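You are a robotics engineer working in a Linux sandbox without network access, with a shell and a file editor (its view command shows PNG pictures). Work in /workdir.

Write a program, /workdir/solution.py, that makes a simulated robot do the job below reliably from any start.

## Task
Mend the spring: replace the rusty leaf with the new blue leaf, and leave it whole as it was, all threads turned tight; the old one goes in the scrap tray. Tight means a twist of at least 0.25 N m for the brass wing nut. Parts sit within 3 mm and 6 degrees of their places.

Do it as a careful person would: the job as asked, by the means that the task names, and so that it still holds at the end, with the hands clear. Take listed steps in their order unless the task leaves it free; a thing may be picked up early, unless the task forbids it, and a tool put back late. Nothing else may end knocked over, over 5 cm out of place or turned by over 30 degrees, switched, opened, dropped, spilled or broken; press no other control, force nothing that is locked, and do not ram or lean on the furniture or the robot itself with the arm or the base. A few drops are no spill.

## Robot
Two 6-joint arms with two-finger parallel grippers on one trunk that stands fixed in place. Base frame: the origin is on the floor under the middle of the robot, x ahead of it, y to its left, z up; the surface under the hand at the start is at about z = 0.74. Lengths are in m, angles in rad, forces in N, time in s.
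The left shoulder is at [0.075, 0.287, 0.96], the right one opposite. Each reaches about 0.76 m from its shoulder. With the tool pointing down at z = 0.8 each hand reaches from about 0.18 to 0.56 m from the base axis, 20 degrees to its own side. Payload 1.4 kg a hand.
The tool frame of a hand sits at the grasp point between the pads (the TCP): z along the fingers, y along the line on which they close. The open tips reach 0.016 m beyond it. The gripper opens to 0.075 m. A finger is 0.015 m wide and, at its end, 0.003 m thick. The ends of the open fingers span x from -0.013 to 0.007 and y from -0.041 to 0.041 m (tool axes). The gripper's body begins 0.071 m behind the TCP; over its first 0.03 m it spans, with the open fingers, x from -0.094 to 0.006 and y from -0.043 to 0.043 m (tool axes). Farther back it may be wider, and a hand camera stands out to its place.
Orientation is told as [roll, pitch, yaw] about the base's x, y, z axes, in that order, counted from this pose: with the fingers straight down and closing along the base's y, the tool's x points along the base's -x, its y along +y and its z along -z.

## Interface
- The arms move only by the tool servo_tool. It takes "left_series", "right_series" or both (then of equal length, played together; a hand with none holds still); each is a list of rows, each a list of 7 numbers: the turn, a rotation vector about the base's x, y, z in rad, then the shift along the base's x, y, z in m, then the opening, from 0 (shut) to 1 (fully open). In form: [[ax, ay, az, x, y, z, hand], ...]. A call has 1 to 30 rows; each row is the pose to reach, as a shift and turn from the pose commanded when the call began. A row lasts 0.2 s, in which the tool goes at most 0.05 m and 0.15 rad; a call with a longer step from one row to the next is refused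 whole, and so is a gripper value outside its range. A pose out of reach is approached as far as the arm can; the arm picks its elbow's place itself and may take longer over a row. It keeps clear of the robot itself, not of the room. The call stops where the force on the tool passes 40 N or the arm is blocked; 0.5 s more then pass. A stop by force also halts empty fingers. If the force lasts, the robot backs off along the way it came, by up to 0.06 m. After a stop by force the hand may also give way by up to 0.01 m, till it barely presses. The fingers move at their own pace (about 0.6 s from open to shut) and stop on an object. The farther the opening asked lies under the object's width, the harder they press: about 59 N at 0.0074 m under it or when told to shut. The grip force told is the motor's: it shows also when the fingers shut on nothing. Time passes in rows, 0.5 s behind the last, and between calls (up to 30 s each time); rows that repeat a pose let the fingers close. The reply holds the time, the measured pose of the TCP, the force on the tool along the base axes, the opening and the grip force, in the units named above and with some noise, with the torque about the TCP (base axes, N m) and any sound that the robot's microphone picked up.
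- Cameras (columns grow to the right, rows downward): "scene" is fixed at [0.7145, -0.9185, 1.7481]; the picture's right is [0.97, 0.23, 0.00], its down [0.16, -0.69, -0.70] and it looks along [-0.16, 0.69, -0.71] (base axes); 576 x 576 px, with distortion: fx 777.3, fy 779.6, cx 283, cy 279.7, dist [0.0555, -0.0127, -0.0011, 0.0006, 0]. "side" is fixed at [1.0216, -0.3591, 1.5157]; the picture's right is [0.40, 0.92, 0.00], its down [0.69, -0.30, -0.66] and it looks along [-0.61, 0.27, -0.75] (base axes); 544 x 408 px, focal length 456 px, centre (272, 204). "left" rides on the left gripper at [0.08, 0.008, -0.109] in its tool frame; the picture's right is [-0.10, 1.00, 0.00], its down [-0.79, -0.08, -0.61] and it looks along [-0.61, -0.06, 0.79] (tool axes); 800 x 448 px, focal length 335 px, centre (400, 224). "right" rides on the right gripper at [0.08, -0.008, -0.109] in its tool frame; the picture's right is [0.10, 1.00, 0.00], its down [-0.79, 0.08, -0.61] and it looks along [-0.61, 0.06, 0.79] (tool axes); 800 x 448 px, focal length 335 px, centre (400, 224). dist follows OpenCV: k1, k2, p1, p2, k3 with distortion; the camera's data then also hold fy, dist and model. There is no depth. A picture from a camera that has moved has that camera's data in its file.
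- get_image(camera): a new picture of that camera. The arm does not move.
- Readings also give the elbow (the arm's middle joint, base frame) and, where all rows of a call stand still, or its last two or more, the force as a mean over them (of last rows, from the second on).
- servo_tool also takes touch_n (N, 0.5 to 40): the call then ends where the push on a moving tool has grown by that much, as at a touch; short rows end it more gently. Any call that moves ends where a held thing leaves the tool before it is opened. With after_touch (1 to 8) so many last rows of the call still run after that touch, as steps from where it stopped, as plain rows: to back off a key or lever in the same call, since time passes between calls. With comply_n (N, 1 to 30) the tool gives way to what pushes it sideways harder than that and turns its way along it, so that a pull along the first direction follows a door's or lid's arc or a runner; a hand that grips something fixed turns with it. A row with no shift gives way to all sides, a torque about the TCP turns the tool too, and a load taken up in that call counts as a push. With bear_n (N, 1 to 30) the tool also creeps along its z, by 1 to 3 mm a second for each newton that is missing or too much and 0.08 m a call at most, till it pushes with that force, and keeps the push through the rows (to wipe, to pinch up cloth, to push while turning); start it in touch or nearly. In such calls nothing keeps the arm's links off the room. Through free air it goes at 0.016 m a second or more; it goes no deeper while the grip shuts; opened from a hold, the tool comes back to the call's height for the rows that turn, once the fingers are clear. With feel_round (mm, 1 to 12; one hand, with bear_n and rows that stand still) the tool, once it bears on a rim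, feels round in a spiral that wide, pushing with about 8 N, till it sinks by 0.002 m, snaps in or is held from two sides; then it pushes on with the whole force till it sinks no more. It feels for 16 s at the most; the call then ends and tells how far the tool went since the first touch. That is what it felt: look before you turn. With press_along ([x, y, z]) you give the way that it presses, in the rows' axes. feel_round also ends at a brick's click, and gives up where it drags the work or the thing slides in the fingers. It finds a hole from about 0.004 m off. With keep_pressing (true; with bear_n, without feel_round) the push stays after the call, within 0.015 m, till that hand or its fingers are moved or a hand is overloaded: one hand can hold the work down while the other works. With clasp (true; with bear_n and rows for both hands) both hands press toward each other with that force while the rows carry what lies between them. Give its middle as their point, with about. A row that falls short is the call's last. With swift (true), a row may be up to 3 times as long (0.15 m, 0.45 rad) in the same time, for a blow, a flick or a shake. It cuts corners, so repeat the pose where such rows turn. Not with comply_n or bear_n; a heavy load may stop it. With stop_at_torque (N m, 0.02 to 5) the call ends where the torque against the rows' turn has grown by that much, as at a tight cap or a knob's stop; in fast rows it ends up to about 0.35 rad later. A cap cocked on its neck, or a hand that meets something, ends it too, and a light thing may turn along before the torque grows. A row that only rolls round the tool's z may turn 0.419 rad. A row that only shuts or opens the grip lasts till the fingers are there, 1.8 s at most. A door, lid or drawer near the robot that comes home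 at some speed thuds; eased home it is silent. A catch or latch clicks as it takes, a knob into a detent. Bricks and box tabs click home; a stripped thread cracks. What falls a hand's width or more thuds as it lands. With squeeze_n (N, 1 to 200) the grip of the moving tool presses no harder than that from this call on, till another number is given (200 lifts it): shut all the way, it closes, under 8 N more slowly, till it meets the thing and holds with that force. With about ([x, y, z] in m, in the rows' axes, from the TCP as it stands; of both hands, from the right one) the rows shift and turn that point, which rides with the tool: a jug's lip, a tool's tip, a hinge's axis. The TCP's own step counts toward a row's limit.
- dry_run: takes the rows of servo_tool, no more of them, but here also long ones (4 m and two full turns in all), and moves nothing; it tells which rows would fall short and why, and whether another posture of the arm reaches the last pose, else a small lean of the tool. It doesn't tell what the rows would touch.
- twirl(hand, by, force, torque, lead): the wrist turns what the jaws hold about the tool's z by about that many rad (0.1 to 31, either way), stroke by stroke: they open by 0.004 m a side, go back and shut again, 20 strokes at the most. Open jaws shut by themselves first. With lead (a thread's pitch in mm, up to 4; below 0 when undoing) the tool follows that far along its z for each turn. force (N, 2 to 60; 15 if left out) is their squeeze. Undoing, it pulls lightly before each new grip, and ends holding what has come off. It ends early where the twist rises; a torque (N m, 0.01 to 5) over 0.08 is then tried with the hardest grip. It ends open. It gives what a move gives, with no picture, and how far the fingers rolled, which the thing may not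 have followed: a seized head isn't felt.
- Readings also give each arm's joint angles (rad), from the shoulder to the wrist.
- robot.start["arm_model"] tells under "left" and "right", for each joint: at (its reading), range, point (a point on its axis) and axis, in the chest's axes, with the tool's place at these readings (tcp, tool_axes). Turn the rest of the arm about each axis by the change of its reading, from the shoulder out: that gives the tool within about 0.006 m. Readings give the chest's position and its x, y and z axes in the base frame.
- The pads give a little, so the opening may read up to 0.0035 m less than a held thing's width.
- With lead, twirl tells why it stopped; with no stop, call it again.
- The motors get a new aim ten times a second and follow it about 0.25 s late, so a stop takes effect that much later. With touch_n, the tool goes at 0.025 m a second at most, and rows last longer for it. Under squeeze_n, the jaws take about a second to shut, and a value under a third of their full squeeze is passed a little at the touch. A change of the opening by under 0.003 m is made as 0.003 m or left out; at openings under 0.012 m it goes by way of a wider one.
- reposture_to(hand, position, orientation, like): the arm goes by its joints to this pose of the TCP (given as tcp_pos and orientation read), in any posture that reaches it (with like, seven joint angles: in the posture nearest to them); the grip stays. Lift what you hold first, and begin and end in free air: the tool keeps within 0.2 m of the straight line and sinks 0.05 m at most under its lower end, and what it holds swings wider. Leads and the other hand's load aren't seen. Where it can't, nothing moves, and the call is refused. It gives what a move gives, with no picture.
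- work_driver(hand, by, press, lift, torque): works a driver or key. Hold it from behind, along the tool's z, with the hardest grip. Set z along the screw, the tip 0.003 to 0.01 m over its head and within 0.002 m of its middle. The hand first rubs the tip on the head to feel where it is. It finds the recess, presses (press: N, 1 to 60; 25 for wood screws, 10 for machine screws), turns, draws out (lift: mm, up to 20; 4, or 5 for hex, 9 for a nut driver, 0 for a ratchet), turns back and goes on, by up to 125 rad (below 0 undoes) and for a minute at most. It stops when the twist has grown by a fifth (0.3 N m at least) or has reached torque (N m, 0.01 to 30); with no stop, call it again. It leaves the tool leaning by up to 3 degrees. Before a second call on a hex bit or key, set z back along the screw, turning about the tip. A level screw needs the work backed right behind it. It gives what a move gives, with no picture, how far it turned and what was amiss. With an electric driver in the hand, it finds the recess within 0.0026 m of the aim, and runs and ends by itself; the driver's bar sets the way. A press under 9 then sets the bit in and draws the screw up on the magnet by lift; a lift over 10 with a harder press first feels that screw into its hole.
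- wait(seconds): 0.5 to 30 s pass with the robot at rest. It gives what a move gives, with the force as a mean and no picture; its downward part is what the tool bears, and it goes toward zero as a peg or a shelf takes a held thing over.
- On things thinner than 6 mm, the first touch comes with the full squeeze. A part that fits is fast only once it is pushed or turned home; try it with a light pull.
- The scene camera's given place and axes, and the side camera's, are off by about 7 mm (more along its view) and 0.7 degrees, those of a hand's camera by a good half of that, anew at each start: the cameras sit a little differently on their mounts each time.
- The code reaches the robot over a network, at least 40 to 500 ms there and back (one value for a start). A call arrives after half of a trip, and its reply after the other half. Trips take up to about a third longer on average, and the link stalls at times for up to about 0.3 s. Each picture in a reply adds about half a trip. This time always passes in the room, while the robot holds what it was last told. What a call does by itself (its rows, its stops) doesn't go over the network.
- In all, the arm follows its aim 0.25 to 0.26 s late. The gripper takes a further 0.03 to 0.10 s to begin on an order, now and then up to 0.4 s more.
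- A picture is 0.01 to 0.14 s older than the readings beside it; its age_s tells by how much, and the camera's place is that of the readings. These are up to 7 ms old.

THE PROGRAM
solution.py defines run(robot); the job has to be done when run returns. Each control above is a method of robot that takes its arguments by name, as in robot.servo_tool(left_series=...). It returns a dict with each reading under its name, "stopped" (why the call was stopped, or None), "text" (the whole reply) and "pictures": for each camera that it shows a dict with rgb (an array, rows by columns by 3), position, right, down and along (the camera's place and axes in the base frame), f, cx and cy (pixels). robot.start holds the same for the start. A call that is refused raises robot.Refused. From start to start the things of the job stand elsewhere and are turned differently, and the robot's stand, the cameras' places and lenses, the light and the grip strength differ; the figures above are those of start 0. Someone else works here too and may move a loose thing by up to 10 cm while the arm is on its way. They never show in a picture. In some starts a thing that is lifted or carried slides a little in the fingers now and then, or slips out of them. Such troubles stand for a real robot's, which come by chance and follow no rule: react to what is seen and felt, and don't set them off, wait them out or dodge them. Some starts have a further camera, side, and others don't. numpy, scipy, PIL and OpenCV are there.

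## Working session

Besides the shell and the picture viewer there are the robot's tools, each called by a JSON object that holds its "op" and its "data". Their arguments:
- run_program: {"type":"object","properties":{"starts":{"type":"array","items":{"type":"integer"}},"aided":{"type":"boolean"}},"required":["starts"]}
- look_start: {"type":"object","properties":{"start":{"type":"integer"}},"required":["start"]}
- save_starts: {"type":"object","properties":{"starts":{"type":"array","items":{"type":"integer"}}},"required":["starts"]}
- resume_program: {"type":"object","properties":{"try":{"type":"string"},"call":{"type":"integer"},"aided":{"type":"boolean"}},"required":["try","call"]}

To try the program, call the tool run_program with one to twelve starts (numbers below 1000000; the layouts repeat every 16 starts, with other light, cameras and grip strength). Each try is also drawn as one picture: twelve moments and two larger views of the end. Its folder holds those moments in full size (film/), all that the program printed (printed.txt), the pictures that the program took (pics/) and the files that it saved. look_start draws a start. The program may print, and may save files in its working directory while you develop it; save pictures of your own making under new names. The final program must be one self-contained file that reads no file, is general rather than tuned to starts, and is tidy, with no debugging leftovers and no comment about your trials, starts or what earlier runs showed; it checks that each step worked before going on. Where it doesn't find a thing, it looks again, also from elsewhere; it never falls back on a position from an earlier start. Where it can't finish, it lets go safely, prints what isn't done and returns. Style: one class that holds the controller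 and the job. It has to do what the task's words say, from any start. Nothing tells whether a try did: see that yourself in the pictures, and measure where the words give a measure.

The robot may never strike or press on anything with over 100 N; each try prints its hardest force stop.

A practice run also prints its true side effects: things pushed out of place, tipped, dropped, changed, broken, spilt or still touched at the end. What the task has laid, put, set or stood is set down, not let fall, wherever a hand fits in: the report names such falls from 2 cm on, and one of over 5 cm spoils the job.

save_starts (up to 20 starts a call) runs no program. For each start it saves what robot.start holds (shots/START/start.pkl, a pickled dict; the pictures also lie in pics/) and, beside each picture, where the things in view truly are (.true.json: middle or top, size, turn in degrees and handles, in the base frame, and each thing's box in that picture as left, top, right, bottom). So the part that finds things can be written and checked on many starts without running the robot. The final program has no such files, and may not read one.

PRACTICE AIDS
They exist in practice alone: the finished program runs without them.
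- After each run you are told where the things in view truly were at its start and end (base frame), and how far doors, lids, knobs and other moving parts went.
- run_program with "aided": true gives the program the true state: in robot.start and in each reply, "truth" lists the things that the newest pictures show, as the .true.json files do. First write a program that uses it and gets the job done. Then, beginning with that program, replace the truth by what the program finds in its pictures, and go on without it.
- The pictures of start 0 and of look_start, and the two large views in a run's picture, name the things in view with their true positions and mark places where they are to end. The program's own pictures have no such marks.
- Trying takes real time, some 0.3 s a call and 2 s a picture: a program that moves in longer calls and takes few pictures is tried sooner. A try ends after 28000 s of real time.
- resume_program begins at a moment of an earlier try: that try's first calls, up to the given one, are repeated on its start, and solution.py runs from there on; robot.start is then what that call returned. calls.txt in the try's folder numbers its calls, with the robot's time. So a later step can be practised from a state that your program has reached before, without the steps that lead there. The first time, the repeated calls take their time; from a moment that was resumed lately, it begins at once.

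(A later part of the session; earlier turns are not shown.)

```bash
cd /workdir && sed -n 1,300p src/d_ctl.py
```

```text
def require(condition, trouble):
    if not condition:
        raise RuntimeError(trouble)


class SpringMender:
    """Steers the arms by what the cameras see, and does the job with them."""

    def __init__(self, robot):
        self.robot = robot
        self.arms = {hand: read_arm(robot.start, hand) for hand in HANDS}
        self.base = np.eye(4)
        self.sightings = []
        self.votes = np.zeros((2, len(AXES[0]), len(AXES[1])))
        self.take_readings(robot.start)
        leaf = dict(width=35.0, opening=53.0, way_out=shift(z=35), freedom=(0, 0, 0, 0, 0, 1),
                    play=[spread((0.7, 0.7, 1), (0.7, 0.7, 3)), spread((1, 1, 10), (3, 3, 8))],
                    handles=list(product([(x, 0) for x in (0, -35, 35, -65, 65, -100, 100)], (0, 180))),
                    grips=[(lean / 25, pinch((0, 0, -5.7), yaw, lean))
                           for yaw in (0, 180) for lean in (0, 10, 18, 25, 31, 36, 40)])
        pin = dict(width=13.0, opening=31.0, way_out=shift(y=-65), freedom=(0, 1, 0, 0, 0, 0), rest_height=7.0,
                   play=[spread((0.5, 2, 0.4), (0.7, 3, 1)), spread((1, 25, 1), 3)],
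                   handles=[((0, 9), 90), ((0, 9), -90)],
                   grips=[(abs(lean - 30) / 10, pinch((0, 6, -4.5), 90, lean)) for lean in (25, 30, 35, 40)])
        nut = dict(width=20.0, opening=62.0, way_out=shift(z=30), freedom=(0, 0, 1, 0, 0, 1),
                   play=[spread((0.3, 0.3, 1.5), (0.5, 0.5, 10)), spread((0.5, 0.5, 4), (1, 1, 50))],
                   handles=[((0, 0), yaw) for yaw in (-20, 0, 20, 160, 180, 200)])
        self.parts = {
            "stand": self.part(stand_solid(), np.eye(4)),
            "rusty leaf": self.part(leaf_solid(130, RUST), shift(z=84), weight=5.6, rest_height=17.4, **leaf),
            "short leaf": self.part(leaf_solid(85, DARK), shift(z=92), weight=3.7, rest_height=11.2, **leaf),
            "blue leaf": self.part(leaf_solid(130, BLUE), shift(z=84), False, weight=5.6, rest_height=17.4, **leaf),
            "nut": self.part(nut_solid(), shift(z=92), **nut),
            "left pin": self.part(pin_solid(), shift(-CLIP_X, PIN_HOME_Y, 82.5) @ turn("x", 1.8), **pin),
            "right pin": self.part(pin_solid(), shift(CLIP_X, PIN_HOME_Y, 82.5) @ turn("x", 1.8), **pin),
            "tray": self.part(tray_solid(), None, False)}

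    @staticmethod
    def part(shape, home, fitted=True, weight=0.0, rest_height=0.0, **handling):
        """A thing of the job. Its pose counts from the tool while it is held, and is None while unknown.

        While it is fitted on the spring, freedom tells which steps it can make from its home, play how far
        from there to look for it, and way_out how it comes off. It is carried by one of its grips, which
        come with a cost, and dragged by one of its handles.
        """
        return SimpleNamespace(shape=shape, home=home, fitted=fitted, pose=home if fitted else None, spot=None,
                               weight=weight, rest_height=rest_height, fitters=HANDS, **handling)

    # ------------------------------------------------------------ where the hands are

    def take_readings(self, reply):
        self.reply = reply
        for hand, arm in self.arms.items():
            arm.width = reply[hand + "_grip_width"] * 1000
            self.set_joints(hand, reading_pose(reply, hand), np.array(reply[hand + "_joint angles"])[arm.real])

    def set_joints(self, hand, reading, near):
        arm = self.arms[hand]
        joints = inverse(arm, reading, near)[0]
        arm.travel += norm(joints - arm.joints)
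        arm.joints = joints

    def node(self, hand, joints):
        """A posture of an arm, with the tool's pose as the motors tell it."""
        arm = self.arms[hand]
        pose, jacobian = forward(arm, joints)
        pose = self.base @ pose
        return SimpleNamespace(hand=hand, joints=joints, load=arm.load, pose=pose,
                               travel=arm.travel + norm(joints - arm.joints),
                               basis=error_basis(pose, np.kron(np.eye(2), self.base[:3, :3]) @ jacobian))

    def shared_error(self, node, others):
        bases = np.array([other.basis for other in others])
        return np.einsum("af,nf,nbf->anb", node.basis, error_variances(node, others), bases).reshape(6, -1)

    def learn(self, node, true_pose, covariance):
        """Add a sighting to the Gaussian process that tells how far the motors' readings are off."""
        node.error, node.noise = gap(node.pose, true_pose), covariance + spread(0.1, 0.03)
        self.sightings = self.sightings[:10] + self.sightings[10:][-110:] + [node]
        gram = np.vstack([self.shared_error(each, self.sightings) for each in self.sightings])
        for i, each in enumerate(self.sightings):
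            gram[6 * i:6 * i + 6, 6 * i:6 * i + 6] += each.noise
        self.precision = inv(gram)
        weights = self.precision @ np.concatenate([each.error for each in self.sightings])
        self.terms = np.array([w @ each.basis for w, each in zip(weights.reshape(-1, 6), self.sightings)])

    def error_terms(self, node):
        if not self.sightings:
            return np.zeros(node.basis.shape[1])
        return (error_variances(node, self.sightings) * self.terms).sum(0)

    def doubt(self, node):
        covariance = self.shared_error(node, [node])
        if self.sightings:
            shared = self.shared_error(node, self.sightings)
            covariance = covariance - shared @ self.precision @ shared.T
        return (covariance + covariance.T) / 2

    def robot_frame(self):
        """Where the robot's base stands, by all sightings so far."""
        return nudge(np.eye(4), self.error_terms(self.node("left", self.arms["left"].joints))[:6]) @ self.base

    def tool(self, hand, joints=None):
        """The true pose of the tool, now or at other joint angles."""
        node = self.node(hand, self.arms[hand].joints if joints is None else joints)
        return nudge(node.pose, node.basis @ self.error_terms(node))

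    def joints_for(self, hand, goal, joints):
        """The joint angles, near the given ones, that truly bring the tool to the goal."""
        for _ in range(4):
            before, node = joints, self.node(hand, joints)
            reading = inv(self.base) @ nudge(goal, -node.basis @ self.error_terms(node))
            joints = inverse(self.arms[hand], reading, joints)[0]
            if np.abs(joints - before).max() < 0.004:
                break
        return joints

    # ------------------------------------------------------------ moving

    def play(self, hand, commands, **options):
        """Send the arm through these joint angles. Tells why it stopped, if it did."""
        arm = self.arms[hand]
        for first in range(0, len(commands), 30):
            start = forward(arm, arm.command)[0]
            steps = [gap(start, forward(arm, joints)[0]) for joints in commands[first:first + 30]]
            rows = [[*step[3:].tolist(), *(step[:3] / 1000).tolist(), arm.opening / FULL_OPENING] for step in steps]
            self.take_readings(self.robot.servo_tool(**{hand + "_series": rows}, **options))
            if self.reply["stopped"]:
                arm.command, arm.lead = arm.joints, -arm.sag
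                return self.reply["stopped"]
            if "out of reach" in self.reply["text"]:
                arm.command = arm.joints + commands[-1] - arm.aim
                return f"the {hand} hand fell short"
            arm.command = commands[first + len(rows) - 1]
        return None

    def drive(self, hand, *goals, stride=30.0, push=(0, 0, 0), **options):
        """Go through the goals in straight lines, leading each joint by its friction, its sag and the force on it."""
        arm = self.arms[hand]
        arm.parked, force = False, np.add(push, (0, 0, arm.load)) @ self.base[:3, :3]
        pose, joints, commands = self.tool(hand), arm.joints, [arm.command]
        for goal in goals:
            way = gap(pose, goal)
            count = max(int(max(norm(way[:3]) / stride, norm(way[3:]) / 0.13)) + 1, 3 // len(goals))
            for share in np.arange(1, count + 1) / count:
                arm.aim = self.joints_for(hand, nudge(pose, way * share), joints)
                arm.lead, joints = friction_lead(arm.lead, arm.aim - joints), arm.aim
                command = arm.aim + arm.lead + arm.sag + force @ forward(arm, joints)[1][:3] / JOINT_STIFFNESS
                command = np.clip(command, *arm.limits)
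                step = gap(forward(arm, commands[-1])[0], forward(arm, command)[0])
                pieces = int(max(norm(step[:3]) / 44, norm(step[3:]) / 0.14)) + 1
                commands += list(np.linspace(commands[-1], command, pieces + 1)[1:])
            pose = goal
        return self.play(hand, commands[1:] + commands[-1:], **options)

    def press(self, hand, *goals, stride=4.0, push=(0, 0, 0)):
        """Drive toward a pose that something may keep the hand from, and push on that with a force."""
        stop = self.drive(hand, *goals, stride=stride, push=push)
        require(not stop, stop)

    def take_up(self, hand):
        """Add to the joints' lead what they fell short by in the last move."""
        arm = self.arms[hand]
        short = np.clip(arm.aim - arm.joints, -0.03, 0.03)
        arm.sag, arm.lead = arm.sag + 0.2 * short, arm.lead + 0.7 * short

    def move(self, hand, *goals, tolerance=12.0, stride=30.0):
        """Drive through free air, then correct the last pose till it is within the tolerance."""
        arm = self.arms[hand]
        sag, misses = arm.sag, []
        while len(misses) < 10:
            self.press(hand, *(goals[-1:] if misses else goals), stride=stride)
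            off = gap(self.tool(hand), goals[-1])
            misses.append(norm(off[:3]))
            force = norm(np.add(self.reply[hand + "_force"], (0, 0, arm.load)))
            if force > 6 and len(misses) > 2 and min(misses[-3:]) > 4:
                arm.sag, arm.lead = sag, arm.lead + arm.sag - sag
                break
            self.take_up(hand)
            if norm(off[:3] / tolerance) < 1 and norm(off[3:]) < 0.015 + 0.004 * np.max(tolerance):
                return
        require(misses[-1] < 15, f"something is in the {hand} hand's way")

    def set_opening(self, hand, opening):
        arm = self.arms[hand]
        arm.opening = float(opening)
        self.play(hand, [arm.command])

    def route(self, hand, goal):
        """Tool poses on the way to the goal, in an arc over the work and round what stands higher."""
        arm, start, robot = self.arms[hand], self.tool(hand), self.robot_frame()
        way = gap(start, goal)
        count = int(max(norm(way[:2]) / 22, norm(way[3:]) / 0.11)) + 2
        direct = np.array([self.tool(hand, joints) for joints in
                           np.linspace(arm.joints, self.joints_for(hand, goal, arm.zero), count)])
        direct[:, 2, 3], share = np.linspace((start[2, 3], 0), (goal[2, 3], 1), count).T
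        points, field = hand_points(hand, max(arm.opening, arm.width)), overhead(self.obstacles(arm.held))
        if arm.held:
            points = np.vstack([points, carry(self.parts[arm.held].pose, self.parts[arm.held].shape.points)])
        routes = []
        for bulge, angle in [(0, 0), *product((35, 70, 110), np.arange(8) * np.pi / 4)]:
            route = direct.copy()
            route[:, :2, 3] += np.outer(np.minimum(2 - np.abs(4 * share - 2), 1), (np.cos(angle), np.sin(angle))) * bulge
            heights, low = route[:, 2, 3], np.ones(count, bool)
            enough = np.minimum(clearance(field, level(0, 0, np.maximum(180 - heights, 0), 0) @ route, points) - 1, 18)
            while low.any():
                low[low] = clearance(field, route[low], points) < enough[low]
                heights[low] += 6
            arch = np.minimum(np.maximum.accumulate(heights), np.maximum.accumulate(heights[::-1])[::-1])
            heights[:] = np.maximum(heights, np.minimum(ndimage.maximum_filter1d(arch, 5), 185))
            for _ in range(12):
                beyond = np.isinf(strain(arm, inv(robot) @ route))
                inward = carry(robot, arm.points[0])[:2] - route[beyond, :2, 3]
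                route[beyond, :2, 3] += 3 * inward / norm(inward, axis=1)[:, None]
            crowded = (np.maximum(18 - clearance(field, route, points), 0) ** 2).sum()
            routes.append((crowded + bulge / 2 + 100 * beyond.sum(), route))
            if crowded < 15:
                break
        return min(routes, key=lambda each: each[0])[1]

    def travel(self, hand, goal, tolerance=12.0):
        self.move(hand, *self.route(hand, goal), goal, tolerance=tolerance)

    def park(self, *hands):
        for hand in hands:
            if not self.arms[hand].parked:
                self.travel(hand, self.robot_frame() @ grip((275, 365 if hand == "left" else -365, 1000), 0, 3), 25.0)
                self.arms[hand].parked = True

    # ------------------------------------------------------------ seeing

    def place_of(self, name):
        for hand, arm in self.arms.items():
            if arm.held == name:
                return self.tool(hand) @ self.parts[name].pose
        return self.parts[name].pose

    def bodies(self, view):
        """All that is known to stand before the camera, in its frame."""
        bodies = {name: (part.shape, inv(view.pose) @ self.place_of(name))
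                  for name, part in self.parts.items() if part.pose is not None}
        bodies["trunk"] = (TRUNK, inv(view.pose) @ self.robot_frame())
        if view.camera in HANDS:
            arm = self.arms[view.camera]
            bodies["gripper"] = (gripper_solid(view.camera, arm.width), inv(arm.mount))
        return bodies

    def picture(self, camera):
        return self.robot.get_image(camera=camera)["pictures"][camera]

    def calibrate_mount(self, hand, picture):
        """Find how the camera sits on its hand from the outline of the open fingers."""
        arm, view = self.arms[hand], read_picture(picture)
        arm.told_mount = inv(forward(arm, arm.joints)[0]) @ view.told
        shape = gripper_solid(hand, arm.width)
        view.size = view.size - (0, 18)
        points, across = outline(view, {"gripper": (shape, inv(arm.told_mount))}, ["gripper"], 3.0)
        bright = np.maximum(np.clip((view.shade.mean(2) - 135) / 25, 0, 1), 1 - view.maps[DARK] * 3).clip(0, 1)
        best = np.zeros(3)
        for span, blur in ((12, 5), (3, 2), (1, 1)):
            grid = np.stack(np.meshgrid(*[np.linspace(-span, span, 13)] * 3), -1).reshape(-1, 3)
            offsets = best + grid * (0.8, 0.8, 1.5)
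            image, pixels = cv2.GaussianBlur(bright, (0, 0), blur), project(view, points + offsets[:, None])
            contrast = pick(image, pixels + 1.5 * blur * across) - pick(image, pixels - 1.5 * blur * across)
            best = offsets[contrast.mean(1).argmax()]
        anchor = shift(*best)
        result = fit(view, {"gripper": (shape, anchor @ inv(arm.told_mount))}, ["gripper"], anchor, spread(3, 0.45))
        arm.mount = arm.told_mount @ inv(anchor @ nudge(np.eye(4), result.step))
        return result.agreement > 0.4

    def find_stand(self, pictures):
        """Set the frame of the stand from the picture that shows the whole spring best."""
        whole = {name: (part.shape, part.pose) for name, part in self.parts.items() if part.fitted}
        found = []
        for camera, picture in pictures.items():
            view = read_picture(picture)
            view.pose, nothing = shift(z=-TABLE_HEIGHT) @ view.told, np.zeros(view.size[::-1], bool)
            place, score = spot(view, whole, (450, 0), 450, nothing, nothing)
            found.append((score * (0.75 if camera in HANDS else 1), place))
        score, place = max(found, key=lambda each: each[0])
        self.base, self.sightings = inv(shift(z=TABLE_HEIGHT) @ place), []
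        return score > 0.17

    def look(self, camera, picture=None):
        """Take a picture, and measure the camera's pose by the spring wherever that shows in it."""
        view = read_picture(picture or self.picture(camera))
        view.camera = camera
        if camera in HANDS:
            arm = self.arms[camera]
            self.set_joints(camera, view.told @ inv(arm.told_mount), arm.joints)
            node, pivot = self.node(camera, arm.joints), self.tool(camera)
            view.pose, covariance = pivot @ arm.mount, 2 * self.doubt(node) + spread(1.5, 0.5)
        else:
            pivot, covariance = np.eye(4), spread((20, 20, 12), (0.8, 0.8, 2.5))
            view.pose = self.robot_frame() @ view.told
        bodies, anchor = self.bodies(view), shift(*pivot[:3, 3])
        world = [name for name in bodies if name not in ("gripper", *(arm.held for arm in self.arms.values()))]
        result = fit(view, bodies, [name for name in world if name in self.parts and self.parts[name].fitted],
```

```bash
cd /workdir && sed -n 300,560p src/d_ctl.py
```

```text
        result = fit(view, bodies, [name for name in world if name in self.parts and self.parts[name].fitted],
                     inv(view.pose) @ anchor, covariance, world)
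        view.sure = result.agreement > 0.45 and len(result.points) > 200
        if view.sure:
            correction = anchor @ inv(nudge(np.eye(4), result.step)) @ inv(anchor)
            view.pose = correction @ view.pose
            if camera in HANDS:
                trust = min(len(result.points) / 600, 1) ** 2
                self.learn(node, correction @ pivot, inv(trust * result.information + inv(covariance)))
                view.pose = self.tool(camera) @ arm.mount
        if camera in HANDS and self.sightings:
            shown = np.float32(~cover(view, self.bodies(view).values()))
            self.votes += [plan_view(view, image, (0, 0), AXES[0][-1], CELL, 0).T
                           for image in (shown * view.maps[WOOD], shown)]
        return view

    def measure(self, view, name, covariance):
        """Refine the pose of a part from a picture. Tells whether the part showed there."""
        bodies, part = self.bodies(view), self.parts[name]
        result = fit(view, bodies, [name], bodies[name][1], covariance)
        seen = result.agreement > 0.45 and result.score > 0.65
        if seen:
            part.pose = part.pose @ nudge(np.eye(4), result.step)
        return seen

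    def measure_lying(self, view, name, reach):
        """Refine the pose of a part that lies level, at most about this far from where it is thought to be."""
        part = self.parts[name]
        part.pose = level(*part.pose[:2, 3], part.rest_height + TRAY_FLOOR * self.in_tray(name), heading(part.pose))[0]
        return self.measure(view, name, spread((reach / 2, reach / 2, 0.3), (0.2, 0.2, 2 + reach / 4)))

    def measure_fitted(self, view, name):
        part = self.parts[name]
        part.pose = nudge(part.home, gap(part.home, part.pose) * part.freedom)
        return any(self.measure(view, name, covariance) for covariance in part.play)

    def in_tray(self, name):
        part, tray = self.parts[name], self.parts["tray"]
        if part is tray or part.pose is None or tray.pose is None:
            return False
        return (np.abs(carry(inv(tray.pose) @ part.pose, part.shape.corners)[:, :2]) < (156, 51)).all()

    def measure_held(self, hand):
        """Look how the held part sits between the fingers, where it may have slid or tipped."""
        arm, view = self.arms[hand], self.look(hand)
        part = self.parts[arm.held]
        # A picture tells little about distance, so the part is taken to slide across the line of sight.
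        axes = np.kron(np.eye(2), turn("y", 36)[:3, :3] @ arm.grasped[:3, :3])
        for covariance in (spread((2, 0.7, 0.4), (1, 2, 1)), spread((7, 0.7, 2), (1.5, 12, 2))):
            part.pose = arm.grasped
            if self.measure(view, arm.held, axes.T @ covariance @ axes):
                if not near(part.pose, arm.grasped, 3, 4):
                    arm.grasped = part.pose
                return view
        raise RuntimeError(f"the {arm.held} is not where it was in the hand")

    def find_loose(self, views, name, middle, radius):
        """Search the table round the middle for a part. Tells whether it was found."""
        part, found = self.parts[name], []
        before, lying = part.pose, shift(z=part.rest_height)
        for view in views:
            part.pose = None
            others = self.bodies(view)
            hidden = cover(view, [others.pop(each) for each in ("gripper", "trunk") if each in others])
            found.append((*spot(view, {name: (part.shape, lying)}, middle, radius, hidden, cover(view, others.values())), view))
        for place, score, view in sorted(found, key=lambda each: -each[1]):
            part.pose = place @ lying
            if score > 0.3 and self.measure_lying(view, name, 24 if name == "tray" else 12):
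                return True
        part.pose = before
        return False

    def survey_views(self):
        """Pictures of the whole table: from above the spring, to either side, and then from all cameras."""
        self.park("right")
        views = []
        for pose in (grip((-70, -20, 210), heading(self.base), 10),
                     self.robot_frame() @ grip((290, 270, 990), -75, -15),
                     self.robot_frame() @ grip((270, 380, 990), 100, -15)):
            self.travel("left", pose)
            views.append(self.look("left"))
        self.park("left")
        return views + [self.look(camera) for camera in self.robot.start["pictures"]]

    def find(self, name):
        """Make sure that the place of a part is known: search the table for it, and then the spring."""
        part = self.parts[name]
        if part.pose is not None:
            return
        views = self.survey_views()
        if not self.find_loose(views, name, (0, -50), 430):
            part.pose = part.home
            part.fitted = part.home is not None and self.measure_fitted(views[0], name)
            if not part.fitted:
                part.pose = None
        require(part.pose is not None, f"the {name} is nowhere to be seen")

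    # ------------------------------------------------------------ planning

    def table(self):
        """For each cell of the plan, whether it is known to be table top: bare, or under a known thing."""
        wood, shown = (ndimage.uniform_filter(votes, 3) for votes in self.votes)
        top = (wood > 0.45 * shown) & (shown > 0.2)
        for name, part in self.parts.items():
            if part.pose is not None and all(arm.held != name for arm in self.arms.values()):
                cells = (carry(part.pose, part.shape.corners)[:, 1::-1] - AXES[0][0]) / CELL
                outline = cv2.convexHull(cells.round().astype(np.int32))
                top |= ndimage.binary_dilation(cv2.fillConvexPoly(np.zeros(top.shape), outline, 1), iterations=3)
        regions = ndimage.label(ndimage.binary_opening(ndimage.binary_closing(top, iterations=2), iterations=3))[0]
        return ndimage.binary_fill_holes(regions == regions[len(regions) // 2, len(regions) // 2])

    def obstacles(self, without=None, spots=False):
        """The field of distances to all but one part, and if asked to the spots kept for the others."""
        field = np.full([len(axis) for axis in AXES], AMPLE, np.float32)
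        # What hides the table behind the spring is taken for the instruction card, which leans back.
        free = self.table() | (AXES[1] < 48)
        card = (ndimage.distance_transform_edt(free) - ndimage.distance_transform_edt(~free)) * CELL
        for k in np.flatnonzero(AXES[2] < 280):
            back = int(0.45 * k)
            field[:, back:, k] = np.minimum(card[:, :card.shape[1] - back], AMPLE)
        stamp(field, TRUNK, self.robot_frame())
        for name, part in self.parts.items():
            for pose in (part.pose, part.spot if spots else None):
                if pose is not None and name != without:
                    stamp(field, part.shape, pose)
        return field

    def effort(self, field, hand, tools, opening, way_out=None):
        """What each tool pose costs in strain and crowding, coming from above; infinite where it can't be had."""
        robot, points = inv(self.robot_frame()), hand_points(hand, opening)
        ends = [tools] if way_out is None else [tools, way_out @ tools]
        cost = np.max([strain(self.arms[hand], robot @ end) for end in (*ends, shift(z=35) @ tools)], 0)
        for end in ends:
            able = np.isfinite(cost)
            cost[able] += crowding(clearance(field, end[able], points), 2, 16) / len(ends)
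        return cost

    def ways(self, name, few, many, grips=None):
        """For each hand and grip: the effort of carrying the part between the best of few poses and each of many."""
        part, field = self.parts[name], overhead(self.obstacles(name))

        def effort(hand, pinched, poses):
            on_spring = poses[:, 2, 3].min() > 60
            cost = np.full(len(poses), np.inf if on_spring and hand not in part.fitters else 0.0)
            if not on_spring:
                cost += crowding(clearance(field, shift(z=10) @ poses, part.shape.points), 5, 10)
            able = np.isfinite(cost)
            cost[able] = self.effort(field, hand, poses[able] @ pinched, part.opening,
                                     part.way_out if on_spring else None)
            return cost

        for hand, (cost, pinched) in grips or [(hand, each) for hand in HANDS for each in part.grips]:
            cost += 0 if grips else effort(hand, pinched, few).min()
            if np.isfinite(cost) and len(many):
                yield hand, pinched, cost + effort(hand, pinched, many)

    def onward(self, name, poses, goals):
        """The least effort of carrying the part from each of the poses to one of the goals."""
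        return np.min([np.full(len(poses), np.inf), *(costs for _, _, costs in self.ways(name, goals, poses))], 0)

    def choose(self, name, goals, costs=0.0, start=None):
        """The hand, the grip and the goal for carrying the part with the least effort, if it can be done."""
        grips = [(hand, (0.0, inv(self.parts[name].pose))) for hand, arm in self.arms.items() if arm.held == name]
        start = self.place_of(name) if start is None else start
        plans = [((costs + efforts).min(), hand, pinched, goals[(costs + efforts).argmin()])
                 for hand, pinched, efforts in self.ways(name, start[None], goals, grips)]
        cost, *plan = min(plans, key=lambda each: each[0], default=(np.inf,))
        return plan if np.isfinite(cost) else None

    def resting(self, name, poses):
        """What it costs to leave the part at each pose, so near the table's edge."""
        margins = np.float32(ndimage.distance_transform_edt(self.table()) * CELL)[..., None]
        return crowding(clearance(margins, poses, self.parts[name].shape.corners), 5, 20)

    def free_spots(self, name):
        """Places on the table to lay the part, and their costs: those from which it gets on easily cost less."""
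        part = self.parts[name]
        x, y, yaw = np.meshgrid(np.arange(-420, 421, 14), np.arange(-252, 253, 12), np.arange(0, 360, 15))
        spots = level(x, y, part.rest_height, yaw)
        costs = norm(spots[:, :2, 3] - self.place_of(name)[:2, 3], axis=1) / 120 + self.resting(name, spots)
        spots, costs = spots[np.isfinite(costs)], costs[np.isfinite(costs)]
        costs += crowding(clearance(overhead(self.obstacles(name, True)), spots, part.shape.points), 12, AMPLE)
        spots, costs = spots[np.isfinite(costs)], costs[np.isfinite(costs)]
        few = np.random.default_rng(0).permutation(len(spots))[:3000]
        return spots[few], costs[few] + np.minimum(self.onward(name, spots[few], self.destinations(name)), 100)

    def destinations(self, name):
        """The poses at which a part may end."""
        part = self.parts[name]
        if name == "rusty leaf":
            x, y, yaw = np.meshgrid((-14, 0, 14), (-10, 0, 10), (-4, 0, 4, 176, 180, 184))
            return self.parts["tray"].pose @ level(x, y, part.rest_height + TRAY_FLOOR, yaw)
        if name == "nut":
            return level(0, 0, BOLT_TOP, self.strokes.high + np.array([0, 180]))
        return part.home @ level(0, 0, 0, (0, 180) if "leaf" in name else 0)

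    def plan_strokes(self):
        """Choose the hand, its lean and the half turn over which it works the nut."""
        nut, field, yaws, plans = self.parts["nut"], overhead(self.obstacles("nut")), np.arange(-270, 271, 5), []
        for hand in HANDS:
            for lean in (10, 15, 20, 25):
                costs = self.effort(field, hand, level(0, 0, 92, yaws) @ pinch(NUT_HUB, 0, lean), nut.opening)
                worst = ndimage.maximum_filter1d(costs, 37, mode="constant", cval=np.inf)
                plans.append((worst.min() + abs(lean - 15) / 10, hand, lean, yaws[worst.argmin()]))
        cost, hand, lean, middle = min(plans)
        require(np.isfinite(cost), "there is no room to turn the nut")
        self.strokes = SimpleNamespace(hand=hand, grip=pinch(NUT_HUB, 0, lean), low=middle - 90, high=middle + 90)
        nut.fitters, nut.grips = [hand], [(0.0, pinch(NUT_HUB, yaw, lean)) for yaw in (0, 180)]

    def drag_grips(self, name, field):
        """Cost, hand and grip for each way to pinch a lying part; the hand tilts away from what stands close by."""
        part, tilts = self.parts[name], np.array([0, -5, 5, -9, 9, -13, 13])
        opening = part.width + DRAG_PLAY
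        heights = np.maximum(3, opening / 2 * np.abs(np.sin(np.radians(tilts)))) - part.rest_height
        for hand, (point, yaw), lean in product(HANDS, part.handles, (-15, 0, 15, 30, 40)):
            grips = np.array([pinch((*point, height), yaw, lean, tilt) for tilt, height in zip(tilts, heights)])
            costs = self.effort(field, hand, part.pose @ grips, opening) + np.abs(tilts) / 3
            if np.isfinite(costs.min()) and norm(point) < part.shape.corners.max() - 15:
                yield costs.min() + abs(lean) / 30 + norm(point) / 50, hand, grips[costs.argmin()]

    def plan_drag(self, name):
        """The hand, the grip and the way for sliding a part toward where it can be picked up."""
        part, field = self.parts[name], self.obstacles(name)
        x, y, yaw = np.meshgrid(*[np.arange(-200, 201, 10)] * 2, np.arange(-90, 91, 5), indexing="ij")
        poses = level(x + part.pose[0, 3], y + part.pose[1, 3], part.rest_height, yaw + heading(part.pose))
        start = len(poses) // 2
        # The part rides over the base plate, so only what stands higher than that is in its way.
        room = clearance(field[..., 3:9].min(2, keepdims=True), poses, part.shape.points)
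        steps = 0.5 + crowding(room, min(2, room[start] - 1), 14)
        table_edge = AXES[1][self.table().any(0).argmax()] + 5
        steps[(poses[:, 1, :3] @ part.shape.corners.T).min(1) + poses[:, 1, 3] < table_edge] = np.inf
        field, ends = overhead(field), np.full(len(poses), np.inf)
        some = np.flatnonzero(np.isfinite(steps) & ((x % 20 == 0) & (y % 20 == 0) & (yaw % 10 == 0)).ravel())
        ends[some] = crowding(clearance(field, poses[some], part.shape.points), 12, AMPLE)
        ends[some] += self.resting(name, poses[some])
        some = np.flatnonzero(np.isfinite(ends))
        ends[some] += self.onward(name, poses[some], self.destinations(name))
        to_go = np.minimum(ends, flood(ends.reshape(x.shape), steps.reshape(x.shape)).ravel() + 10)
        plans = []
        for cost, hand, pinched in sorted(self.drag_grips(name, field), key=lambda each: each[0])[:16]:
            costs = np.where(np.isfinite(to_go), steps, np.inf)
            tools = shift(z=DRAG_LIFT) @ poses[np.isfinite(costs)] @ pinched
            costs[np.isfinite(costs)] += self.effort(field, hand, tools, part.width + DRAG_PLAY)
            sums = flood(np.where((x == 0) & (y == 0) & (yaw == 0), 0, np.inf), 0.15 * costs.reshape(x.shape))
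            totals = cost / 3 + sums.ravel() + to_go
            if totals.min() < totals[start]:
                way = trace_back(sums, np.unravel_index(totals.argmin(), x.shape))
                plans.append((totals.min(), hand, pinched, poses[np.ravel_multi_index(way.T, x.shape)]))
        return min(plans, key=lambda plan: plan[0], default=[None])[1:]
```

```bash
cd /workdir && cat src/e_job.py
```

```text
    # ------------------------------------------------------------ handling

    def sight(self, hand, name, reach):
        """Measure a part that is not in a hand, and search round its place if it has been moved."""
        view, part = self.look(hand), self.parts[name]
        if part.fitted:
            seen = self.measure_fitted(view, name)
        else:
            before = part.pose
            seen = self.measure_lying(view, name, reach) and near(before, part.pose, reach + 2, 90)
            seen = seen or self.find_loose([view], name, before[:2, 3], 140)
        if not seen:
            part.pose, part.fitted = None, False
        require(seen, f"the {name} is not where it was")

    def grasp(self, name, plan, opening=None):
        """Take hold of a part. plan() gives the hand, the grip and its purpose, and is asked again if the part moved."""
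        part = self.parts[name]
        for _ in range(5):
            self.find(name)
            hand, pinched, purpose = plan() or require(False, f"no hand can get at the {name}")
            arm, planned = self.arms[hand], part.pose
            self.park(*(other for other in HANDS if other != hand))
            arm.opening = arm.let_go = opening or part.opening
            self.travel(hand, shift(z=24 if part.fitted else 70) @ part.pose @ pinched, 4.0 if part.fitted else 12.0)
            self.sight(hand, name, 30)
            if not part.fitted and near(part.pose, planned, 10, 8):
                self.move(hand, shift(z=24) @ part.pose @ pinched, tolerance=4.0)
                self.sight(hand, name, 6)
            if near(part.pose, planned, 10, 25 if name == "nut" else 8):
                break
        else:
            require(False, f"the {name} doesn't stay in its place")
        if opening:
            self.move(hand, shift(z=20) @ part.pose @ pinched, tolerance=(1.5, 1.5, 3))
        self.move(hand, part.pose @ pinched, tolerance=(2, 2, 1.2), stride=8.0)
        self.set_opening(hand, 0)
        # The jaws centre the part between them; along their faces it stays as it lay.
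        part.pose = nudge(inv(pinched), gap(inv(pinched), inv(self.tool(hand)) @ part.pose) * (1, 0, 1, 0, 1, 0))
        arm.held, arm.grasped = name, part.pose
        if not self.holding(hand):
            self.take_readings(self.robot.wait(seconds=1.0))
        require(self.holding(hand), f"the {name} is not well between the fingers")
        return hand, purpose

    def holding(self, hand):
        arm = self.arms[hand]
        return abs(arm.width - self.parts[arm.held].width) < 2.5

    def release(self, hand):
        arm = self.arms[hand]
        part = self.parts[arm.held]
        part.pose, arm.held, arm.load = self.place_of(arm.held), None, 0.0
        self.set_opening(hand, arm.let_go)

    def rise(self, hand, height=35.0):
        self.move(hand, shift(z=height) @ self.tool(hand), stride=10.0)

    def aim_held(self, hand, pose):
        """The tool's pose that puts the held part at this pose."""
        return pose @ inv(self.parts[self.arms[hand].held].pose)

    def lift_out(self, hand):
        """Draw the held part out of the spring, or lift it off the table."""
        arm = self.arms[hand]
        part = self.parts[arm.held]
        arm.load = part.weight
        self.move(hand, (part.way_out if part.fitted else shift(z=35)) @ self.tool(hand), stride=5.0)
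        part.fitted = False

    def creep(self, hand, goal, along, step, aside=(0, 0), sway=0.0):
        """Inch the held part along a line to the goal. Tells whether it got there.

        After each step the hand steers back to the line, or sways round it, and where the part sticks it
        pushes a little harder.
        """
        arm, aim = self.arms[hand], self.aim_held(hand, goal)
        across, sag, behind = np.array([(1, 0, 0), np.cross(along, (1, 0, 0))]), arm.sag, 0.0
        left = wanted = gap(self.tool(hand), aim)[:3] @ along
        for k in range(30):
            if left < 1 or behind > 9 + 2 * step:
                break
            wanted = max(min(left - step, wanted), 0)
            offset = aside + sway * k * np.array([np.cos(2.4 * k), np.sin(2.4 * k)])
            self.press(hand, shift(*(offset @ across - wanted * along)) @ aim)
            self.take_up(hand)
            left = gap(self.tool(hand), aim)[:3] @ along
            behind += left - wanted
        arm.sag, arm.lead = sag, np.clip(arm.lead + arm.sag - sag, -JOINT_FRICTION, JOINT_FRICTION)
        return left < 1

    def seek(self, hand, mouth, along, depth):
        """Bring the held part to where it meets a hole or the bolt, and feel it in by this depth."""
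        arm, part = self.arms[hand], self.parts[self.arms[hand].held]
        for aside in AIMS:
            self.move(hand, self.aim_held(hand, shift(*-5 * along) @ mouth), tolerance=2.5, stride=6.0)
            self.measure_held(hand)
            in_hand = part.pose
            self.creep(hand, shift(*-0.5 * along) @ mouth, along, 4, aside)
            sunk = self.creep(hand, shift(*(depth + 2) * along) @ mouth, along, 1.5, aside, 0.13)
            self.press(hand, self.tool(hand))
            camera, place = self.measure_held(hand).pose, self.place_of(arm.held)
            off, ray = gap(mouth, place)[:3], gap(camera, place)[:3]
            if sunk and off @ along > depth and norm(np.cross(off, along)) < 4:
                part.pose, part.fitted = in_hand, True
                return
            if abs(off @ along) < depth:
                # The touch tells how far the part is from the camera.
                place = shift(*-ray * np.clip(off @ along, -2, 2) / (ray @ along)) @ place
                arm.grasped = part.pose = inv(self.tool(hand)) @ place
        require(False, f"the {arm.held} doesn't go in")

    def set_down(self, hand, goal):
        """Lower the held part till the support bears it, let go, and see that it stays."""
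        arm, name = self.arms[hand], self.arms[hand].held
        self.creep(hand, shift(z=3) @ goal, DOWN, 6, sway=0.1)
        require(self.place_of(name)[2, 3] < goal[2, 3] + 16, f"the {name} doesn't come down")
        arm.load = 0.0
        self.press(hand, self.aim_held(hand, shift(z=-2) @ goal))
        self.release(hand)
        self.rise(hand)
        self.sight(hand, name, 10)

    def lay(self, hand, goal):
        self.travel(hand, self.aim_held(hand, shift(z=25) @ goal))
        self.measure_held(hand)
        self.set_down(hand, goal)

    def drag(self, name):
        part = self.parts[name]
        require(not part.fitted, f"no hand can get at the {name}")
        hand, way = self.grasp(name, partial(self.plan_drag, name), part.width + DRAG_PLAY)
        arm = self.arms[hand]
        arm.load = part.weight * 125 / (125 + norm(part.pose[:3, 3]))
        self.move(hand, *(self.aim_held(hand, shift(z=DRAG_LIFT) @ pose) for pose in way), stride=8.0)
        self.set_down(hand, way[-1])

    def free(self, name):
        """Slide a leaf out from under what keeps it from being lifted."""
        for _ in range(6):
            self.find(name)
            if self.choose(name, self.destinations(name)) or self.choose(name, *self.free_spots(name)):
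                return
            self.drag(name)
        require(False, f"the {name} can't be got free")

    def plan_pick(self, name, goals, costs=0.0):
        """As choose, with a deeper grip where the part lies on the table."""
        part, plan = self.parts[name], self.choose(name, goals, costs)
        if plan and not part.fitted and "leaf" in name:
            plan[1] = shift(z=5.7 - min(9, part.rest_height - 2.5)) @ plan[1]
        return plan

    def plan_aside(self, name):
        spot = self.parts[name].spot
        return (spot is not None and self.plan_pick(name, spot[None])) or self.plan_pick(name, *self.free_spots(name))

    def put_aside(self, name):
        hand, goal = self.grasp(name, partial(self.plan_aside, name))
        self.lift_out(hand)
        self.lay(hand, goal)
        self.parts[name].spot = None

    def fetch(self, name):
        """Pick a part up with a grip that gets it to its destination, by way of other places if need be."""
        for _ in range(6):
            self.find(name)
            if self.choose(name, self.destinations(name)):
                hand, goal = self.grasp(name, lambda: self.plan_pick(name, self.destinations(name)))
                self.lift_out(hand)
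                return hand, goal
            if self.plan_aside(name):
                self.put_aside(name)
            else:
                self.drag(name)
        require(False, f"the {name} can't be brought to its place")

    # ------------------------------------------------------------ the nut

    def on_nut(self, yaw, height):
        return shift(z=height) @ turn("z", yaw) @ self.strokes.grip

    def sweep(self, start, end, height):
        """Tool poses that turn the nut from one yaw to another and follow its thread."""
        yaws = np.linspace(start, end, int(abs(end - start) / 7) + 2)[1:]
        return [self.on_nut(yaw, height + (yaw - start) / 360 * NUT_PITCH) for yaw in yaws]

    def grip_nut(self, begin, sense):
        """Grip the nut's hub across its wings, as near to the yaw begin as they allow. Gives the yaw and the height."""
        nut = self.parts["nut"]

        def plan():
            yaw = begin + sense * max((sense * (heading(nut.pose) - begin) + 25) % 180 - 25, 0)
            return self.strokes.hand, inv(nut.pose) @ self.on_nut(yaw, nut.pose[2, 3]), yaw

        return self.grasp("nut", plan)[1], self.place_of("nut")[2, 3]

    def unscrew(self):
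        hand, nut = self.strokes.hand, self.parts["nut"]
        for _ in range(24):
            self.find("nut")
            if not nut.fitted:
                return
            yaw, height = self.grip_nut(self.strokes.low, 1)
            self.press(hand, *self.sweep(yaw, self.strokes.high, height + 1), stride=30.0)
            if height > 97:
                self.press(hand, self.on_nut(self.strokes.high, height + 25))
                if self.place_of("nut")[2, 3] > height + 12:
                    self.lift_out(hand)
                    self.measure_held(hand)
                    self.lay(hand, self.plan_aside("nut")[2])
                    nut.spot = None
                    return
                self.press(hand, self.on_nut(self.strokes.high, height))
            self.release(hand)
            nut.pose[2, 3] = height + NUT_PITCH / 2
        require(False, "the nut doesn't come off")

    def twist(self, hand):
        """The torque with which the resting hand turns the nut clockwise."""
        self.take_readings(self.robot.wait(seconds=0.5))
        return self.reply[hand + "_moment"][2]

    def screw_on(self):
        hand, nut, low = self.strokes.hand, self.parts["nut"], self.strokes.low
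        for _ in range(30):
            self.find("nut")
            if nut.fitted:
                yaw, height = self.grip_nut(self.strokes.high, -1)
            else:
                self.fetch("nut")
                goal = level(0, 0, BOLT_TOP, heading(self.on_nut(self.strokes.high, 0) @ nut.pose))[0]
                self.travel(hand, self.aim_held(hand, shift(z=20) @ goal))
                self.seek(hand, goal, DOWN, 3.2)
                yaw, height = self.strokes.high, 96
            stop = self.drive(hand, *self.sweep(yaw, low, height - 1), stop_at_torque=0.35)
            require(self.holding(hand), "the nut has slipped out")
            if stop and self.tighten(hand):
                return
            self.release(hand)
            nut.pose[2, 3] = max(height - NUT_PITCH / 2, 92)
        require(False, "the nut doesn't get tight")

    def tighten(self, hand):
        """Turn the seated nut on in small steps. Tells whether it got tight before the stroke ran out."""
        low, height = self.strokes.low, self.place_of("nut")[2, 3]
        reached, twist = low + (heading(self.tool(hand) @ inv(self.strokes.grip)) - low + 90) % 360 - 90, 0
        for yaw in np.arange(reached - 4, low - 16, -4):
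            self.press(hand, self.on_nut(yaw, height - 1))
            twist = self.twist(hand)
            if twist > NUT_TIGHT:
                break
        if twist < 0.7 * NUT_TIGHT:
            return False
        self.press(hand, self.tool(hand))
        self.release(hand)
        self.rise(hand)
        self.sight(hand, "nut", 0)
        require(self.parts["nut"].pose[2, 3] < 93.5, "the nut jams above its seat")
        return True

    # ------------------------------------------------------------ the job

    def survey(self):
        pictures = self.robot.start["pictures"]
        for hand in HANDS:
            self.calibrate_mount(hand, pictures[hand])
        require(self.find_stand(pictures), "the spring is nowhere to be seen")
        for hand in HANDS:
            self.look(hand, pictures[hand])
        views = self.survey_views()
        require(views[0].sure, "the spring is not where it seemed to be")
        for name in ("blue leaf", "tray"):
            require(self.find_loose(views, name, (0, -50), 430), f"the {name} is nowhere to be seen")

    def make_room(self):
        """Get the blue leaf to where it can be lifted, and keep a spot for each part that comes off."""
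        self.free("blue leaf")
        self.plan_strokes()
        for name in ("rusty leaf", "short leaf", "nut", "left pin", "right pin"):
            if name != "rusty leaf" or not self.choose(name, self.destinations(name)):
                self.parts[name].spot = (self.choose(name, *self.free_spots(name)) or [None])[-1]

    def take_off(self, name):
        self.find(name)
        if self.parts[name].fitted:
            self.put_aside(name)

    def scrap(self):
        name, tray = "rusty leaf", self.parts["tray"]
        self.find(name)
        if self.in_tray(name):
            return
        hand, goal = self.fetch(name)
        inside = inv(tray.pose) @ goal
        self.travel(hand, self.aim_held(hand, shift(z=45) @ goal))
        view = self.measure_held(hand)
        if not self.measure_lying(view, "tray", 10):
            require(self.find_loose([view], "tray", tray.pose[:2, 3], 140), "the tray is not where it was")
        self.move(hand, self.aim_held(hand, shift(z=35) @ tray.pose @ inside))
        self.set_down(hand, tray.pose @ inside)
        require(self.in_tray(name), "the rusty leaf is not in the tray")

    def stack(self, name):
        hand, goal = self.fetch(name)
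        part, mouth = self.parts[name], shift(z=BOLT_TOP + LEAF_THICKNESS - goal[2, 3]) @ goal
        # Over the bolt the leaf hides the spring from the camera, so the hand first looks from beside it.
        self.travel(hand, self.aim_held(hand, shift(y=-55, z=15) @ mouth))
        self.measure_held(hand)
        self.seek(hand, mouth, DOWN, 5)
        self.set_down(hand, goal)
        require(near(part.pose, goal, 4, 3), f"the {name} doesn't sit in its place")

    def push_home(self, hand):
        """Push a pin that is in the near hole on through the far one, at other angles if it misses that."""
        name = self.arms[hand].held
        home = self.parts[name].home
        for pitch, yaw in 2 * AIMS[2:]:
            goal = shift(home[0, 3], -20, PIN_HOLE_Z) @ turn("x", pitch) @ turn("z", yaw) @ shift(y=PIN_HOME_Y + 20)
            self.creep(hand, shift(y=-12) @ goal, INWARD, 7)
            self.creep(hand, goal, INWARD, 3, sway=0.13)
            self.press(hand, self.aim_held(hand, goal), push=8 * INWARD)
            if self.place_of(name)[1, 3] > PIN_HOME_Y - 2.5:
                break
            self.press(hand, self.aim_held(hand, shift(y=-16) @ goal))
        self.press(hand, self.aim_held(hand, home), push=3 * INWARD)
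        self.release(hand)
        self.rise(hand)

    def inspect_pin(self, name):
        """Look at a pin from along the spring, where it shows how far it is in."""
        yaws, leans = np.array(list(product(range(-60, 241, 15), (0, 12, 25, 35)))).T
        tools = np.array([shift(self.parts[name].home[0, 3], -30, 145) @ turn("z", yaw)
                          @ grip((-25 - 1.7 * lean, 0, 0), 0, lean) for yaw, lean in zip(yaws, leans)])
        field = overhead(self.obstacles())
        costs = np.array([self.effort(field, hand, tools, 60) + self.arms[hand].parked for hand in HANDS])
        which, best = np.unravel_index((costs + 8 * np.sin(np.radians(yaws)) ** 2 + leans / 30).argmin(), costs.shape)
        self.park(HANDS[1 - which])
        self.arms[HANDS[which]].opening = 60.0
        self.travel(HANDS[which], tools[best])
        self.sight(HANDS[which], name, 0)

    def insert(self, name):
        part = self.parts[name]
        mouth = shift(part.home[0, 3], PIN_MOUTH_Y, PIN_HOLE_Z)
        for _ in range(3):
            self.find(name)
            if part.fitted:
                hand = self.grasp(name, partial(self.choose, name, part.home[None], start=part.home))[0]
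            else:
                hand = self.fetch(name)[0]
                self.travel(hand, self.aim_held(hand, shift(y=-14) @ mouth))
                self.seek(hand, mouth, INWARD, 7)
            self.push_home(hand)
            self.inspect_pin(name)
            if near(part.pose, part.home, 1.8, 4.5):
                return
        require(near(part.pose, part.home, 2.8, 45), f"the {name} is not home")

    def steps(self):
        return [("look the bench over", self.survey),
                ("make room", self.make_room),
                ("take out the left pin", partial(self.take_off, "left pin")),
                ("take out the right pin", partial(self.take_off, "right pin")),
                ("take off the nut", self.unscrew),
                ("take off the short leaf", partial(self.take_off, "short leaf")),
                ("put the rusty leaf in the tray", self.scrap),
                ("put on the blue leaf", partial(self.stack, "blue leaf")),
                ("put on the short leaf", partial(self.stack, "short leaf")),
                ("screw the nut tight", self.screw_on),
                ("put in the left pin", partial(self.insert, "left pin")),
                ("put in the right pin", partial(self.insert, "right pin")),
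                ("move the hands clear", partial(self.park, *HANDS))]

    def recover(self):
        """After a trouble, leave both hands empty and clear of the work."""
        self.take_readings(self.robot.wait(seconds=1.0))
        for hand, arm in self.arms.items():
            if arm.held:
                name, part = arm.held, self.parts[arm.held]
                if self.holding(hand) and not part.fitted:
                    self.rise(hand, 15)
                    goal = self.plan_aside(name)[2]
                    self.travel(hand, self.aim_held(hand, shift(z=35) @ goal))
                    self.set_down(hand, goal)
                    continue
                self.release(hand)
                part.pose = part.pose if part.fitted else None
            if not arm.parked and self.sightings:
                self.drive(hand, shift(z=35) @ self.tool(hand), stride=10.0)

    def let_go(self):
        """Lower whatever is still in a hand onto what lies below it, and open."""
        for hand, arm in self.arms.items():
            if arm.held:
                self.drive(hand, shift(z=-self.place_of(arm.held)[2, 3]) @ self.tool(hand), stride=4.0, touch_n=6)
                self.release(hand)
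                self.rise(hand)

    def attempt(self, action):
        try:
            action()
        except Exception as trouble:
            print("Trouble:", trouble)
            return False
        return True

    def mend(self):
        """Do the steps in their order, and try each a few times."""
        steps, troubles = self.steps(), 0
        while steps and troubles < 8:
            if self.attempt(steps[0][1]):
                steps, troubles = steps[1:], 0
            else:
                troubles += 1
                if not any(self.attempt(self.recover) for _ in range(2)):
                    self.attempt(self.let_go)
        if steps:
            self.attempt(partial(self.park, *HANDS))
            print("Not done:", "; ".join(title for title, _ in steps))
        else:
            print("The spring is mended.")


def run(robot):
    SpringMender(robot).mend()
```

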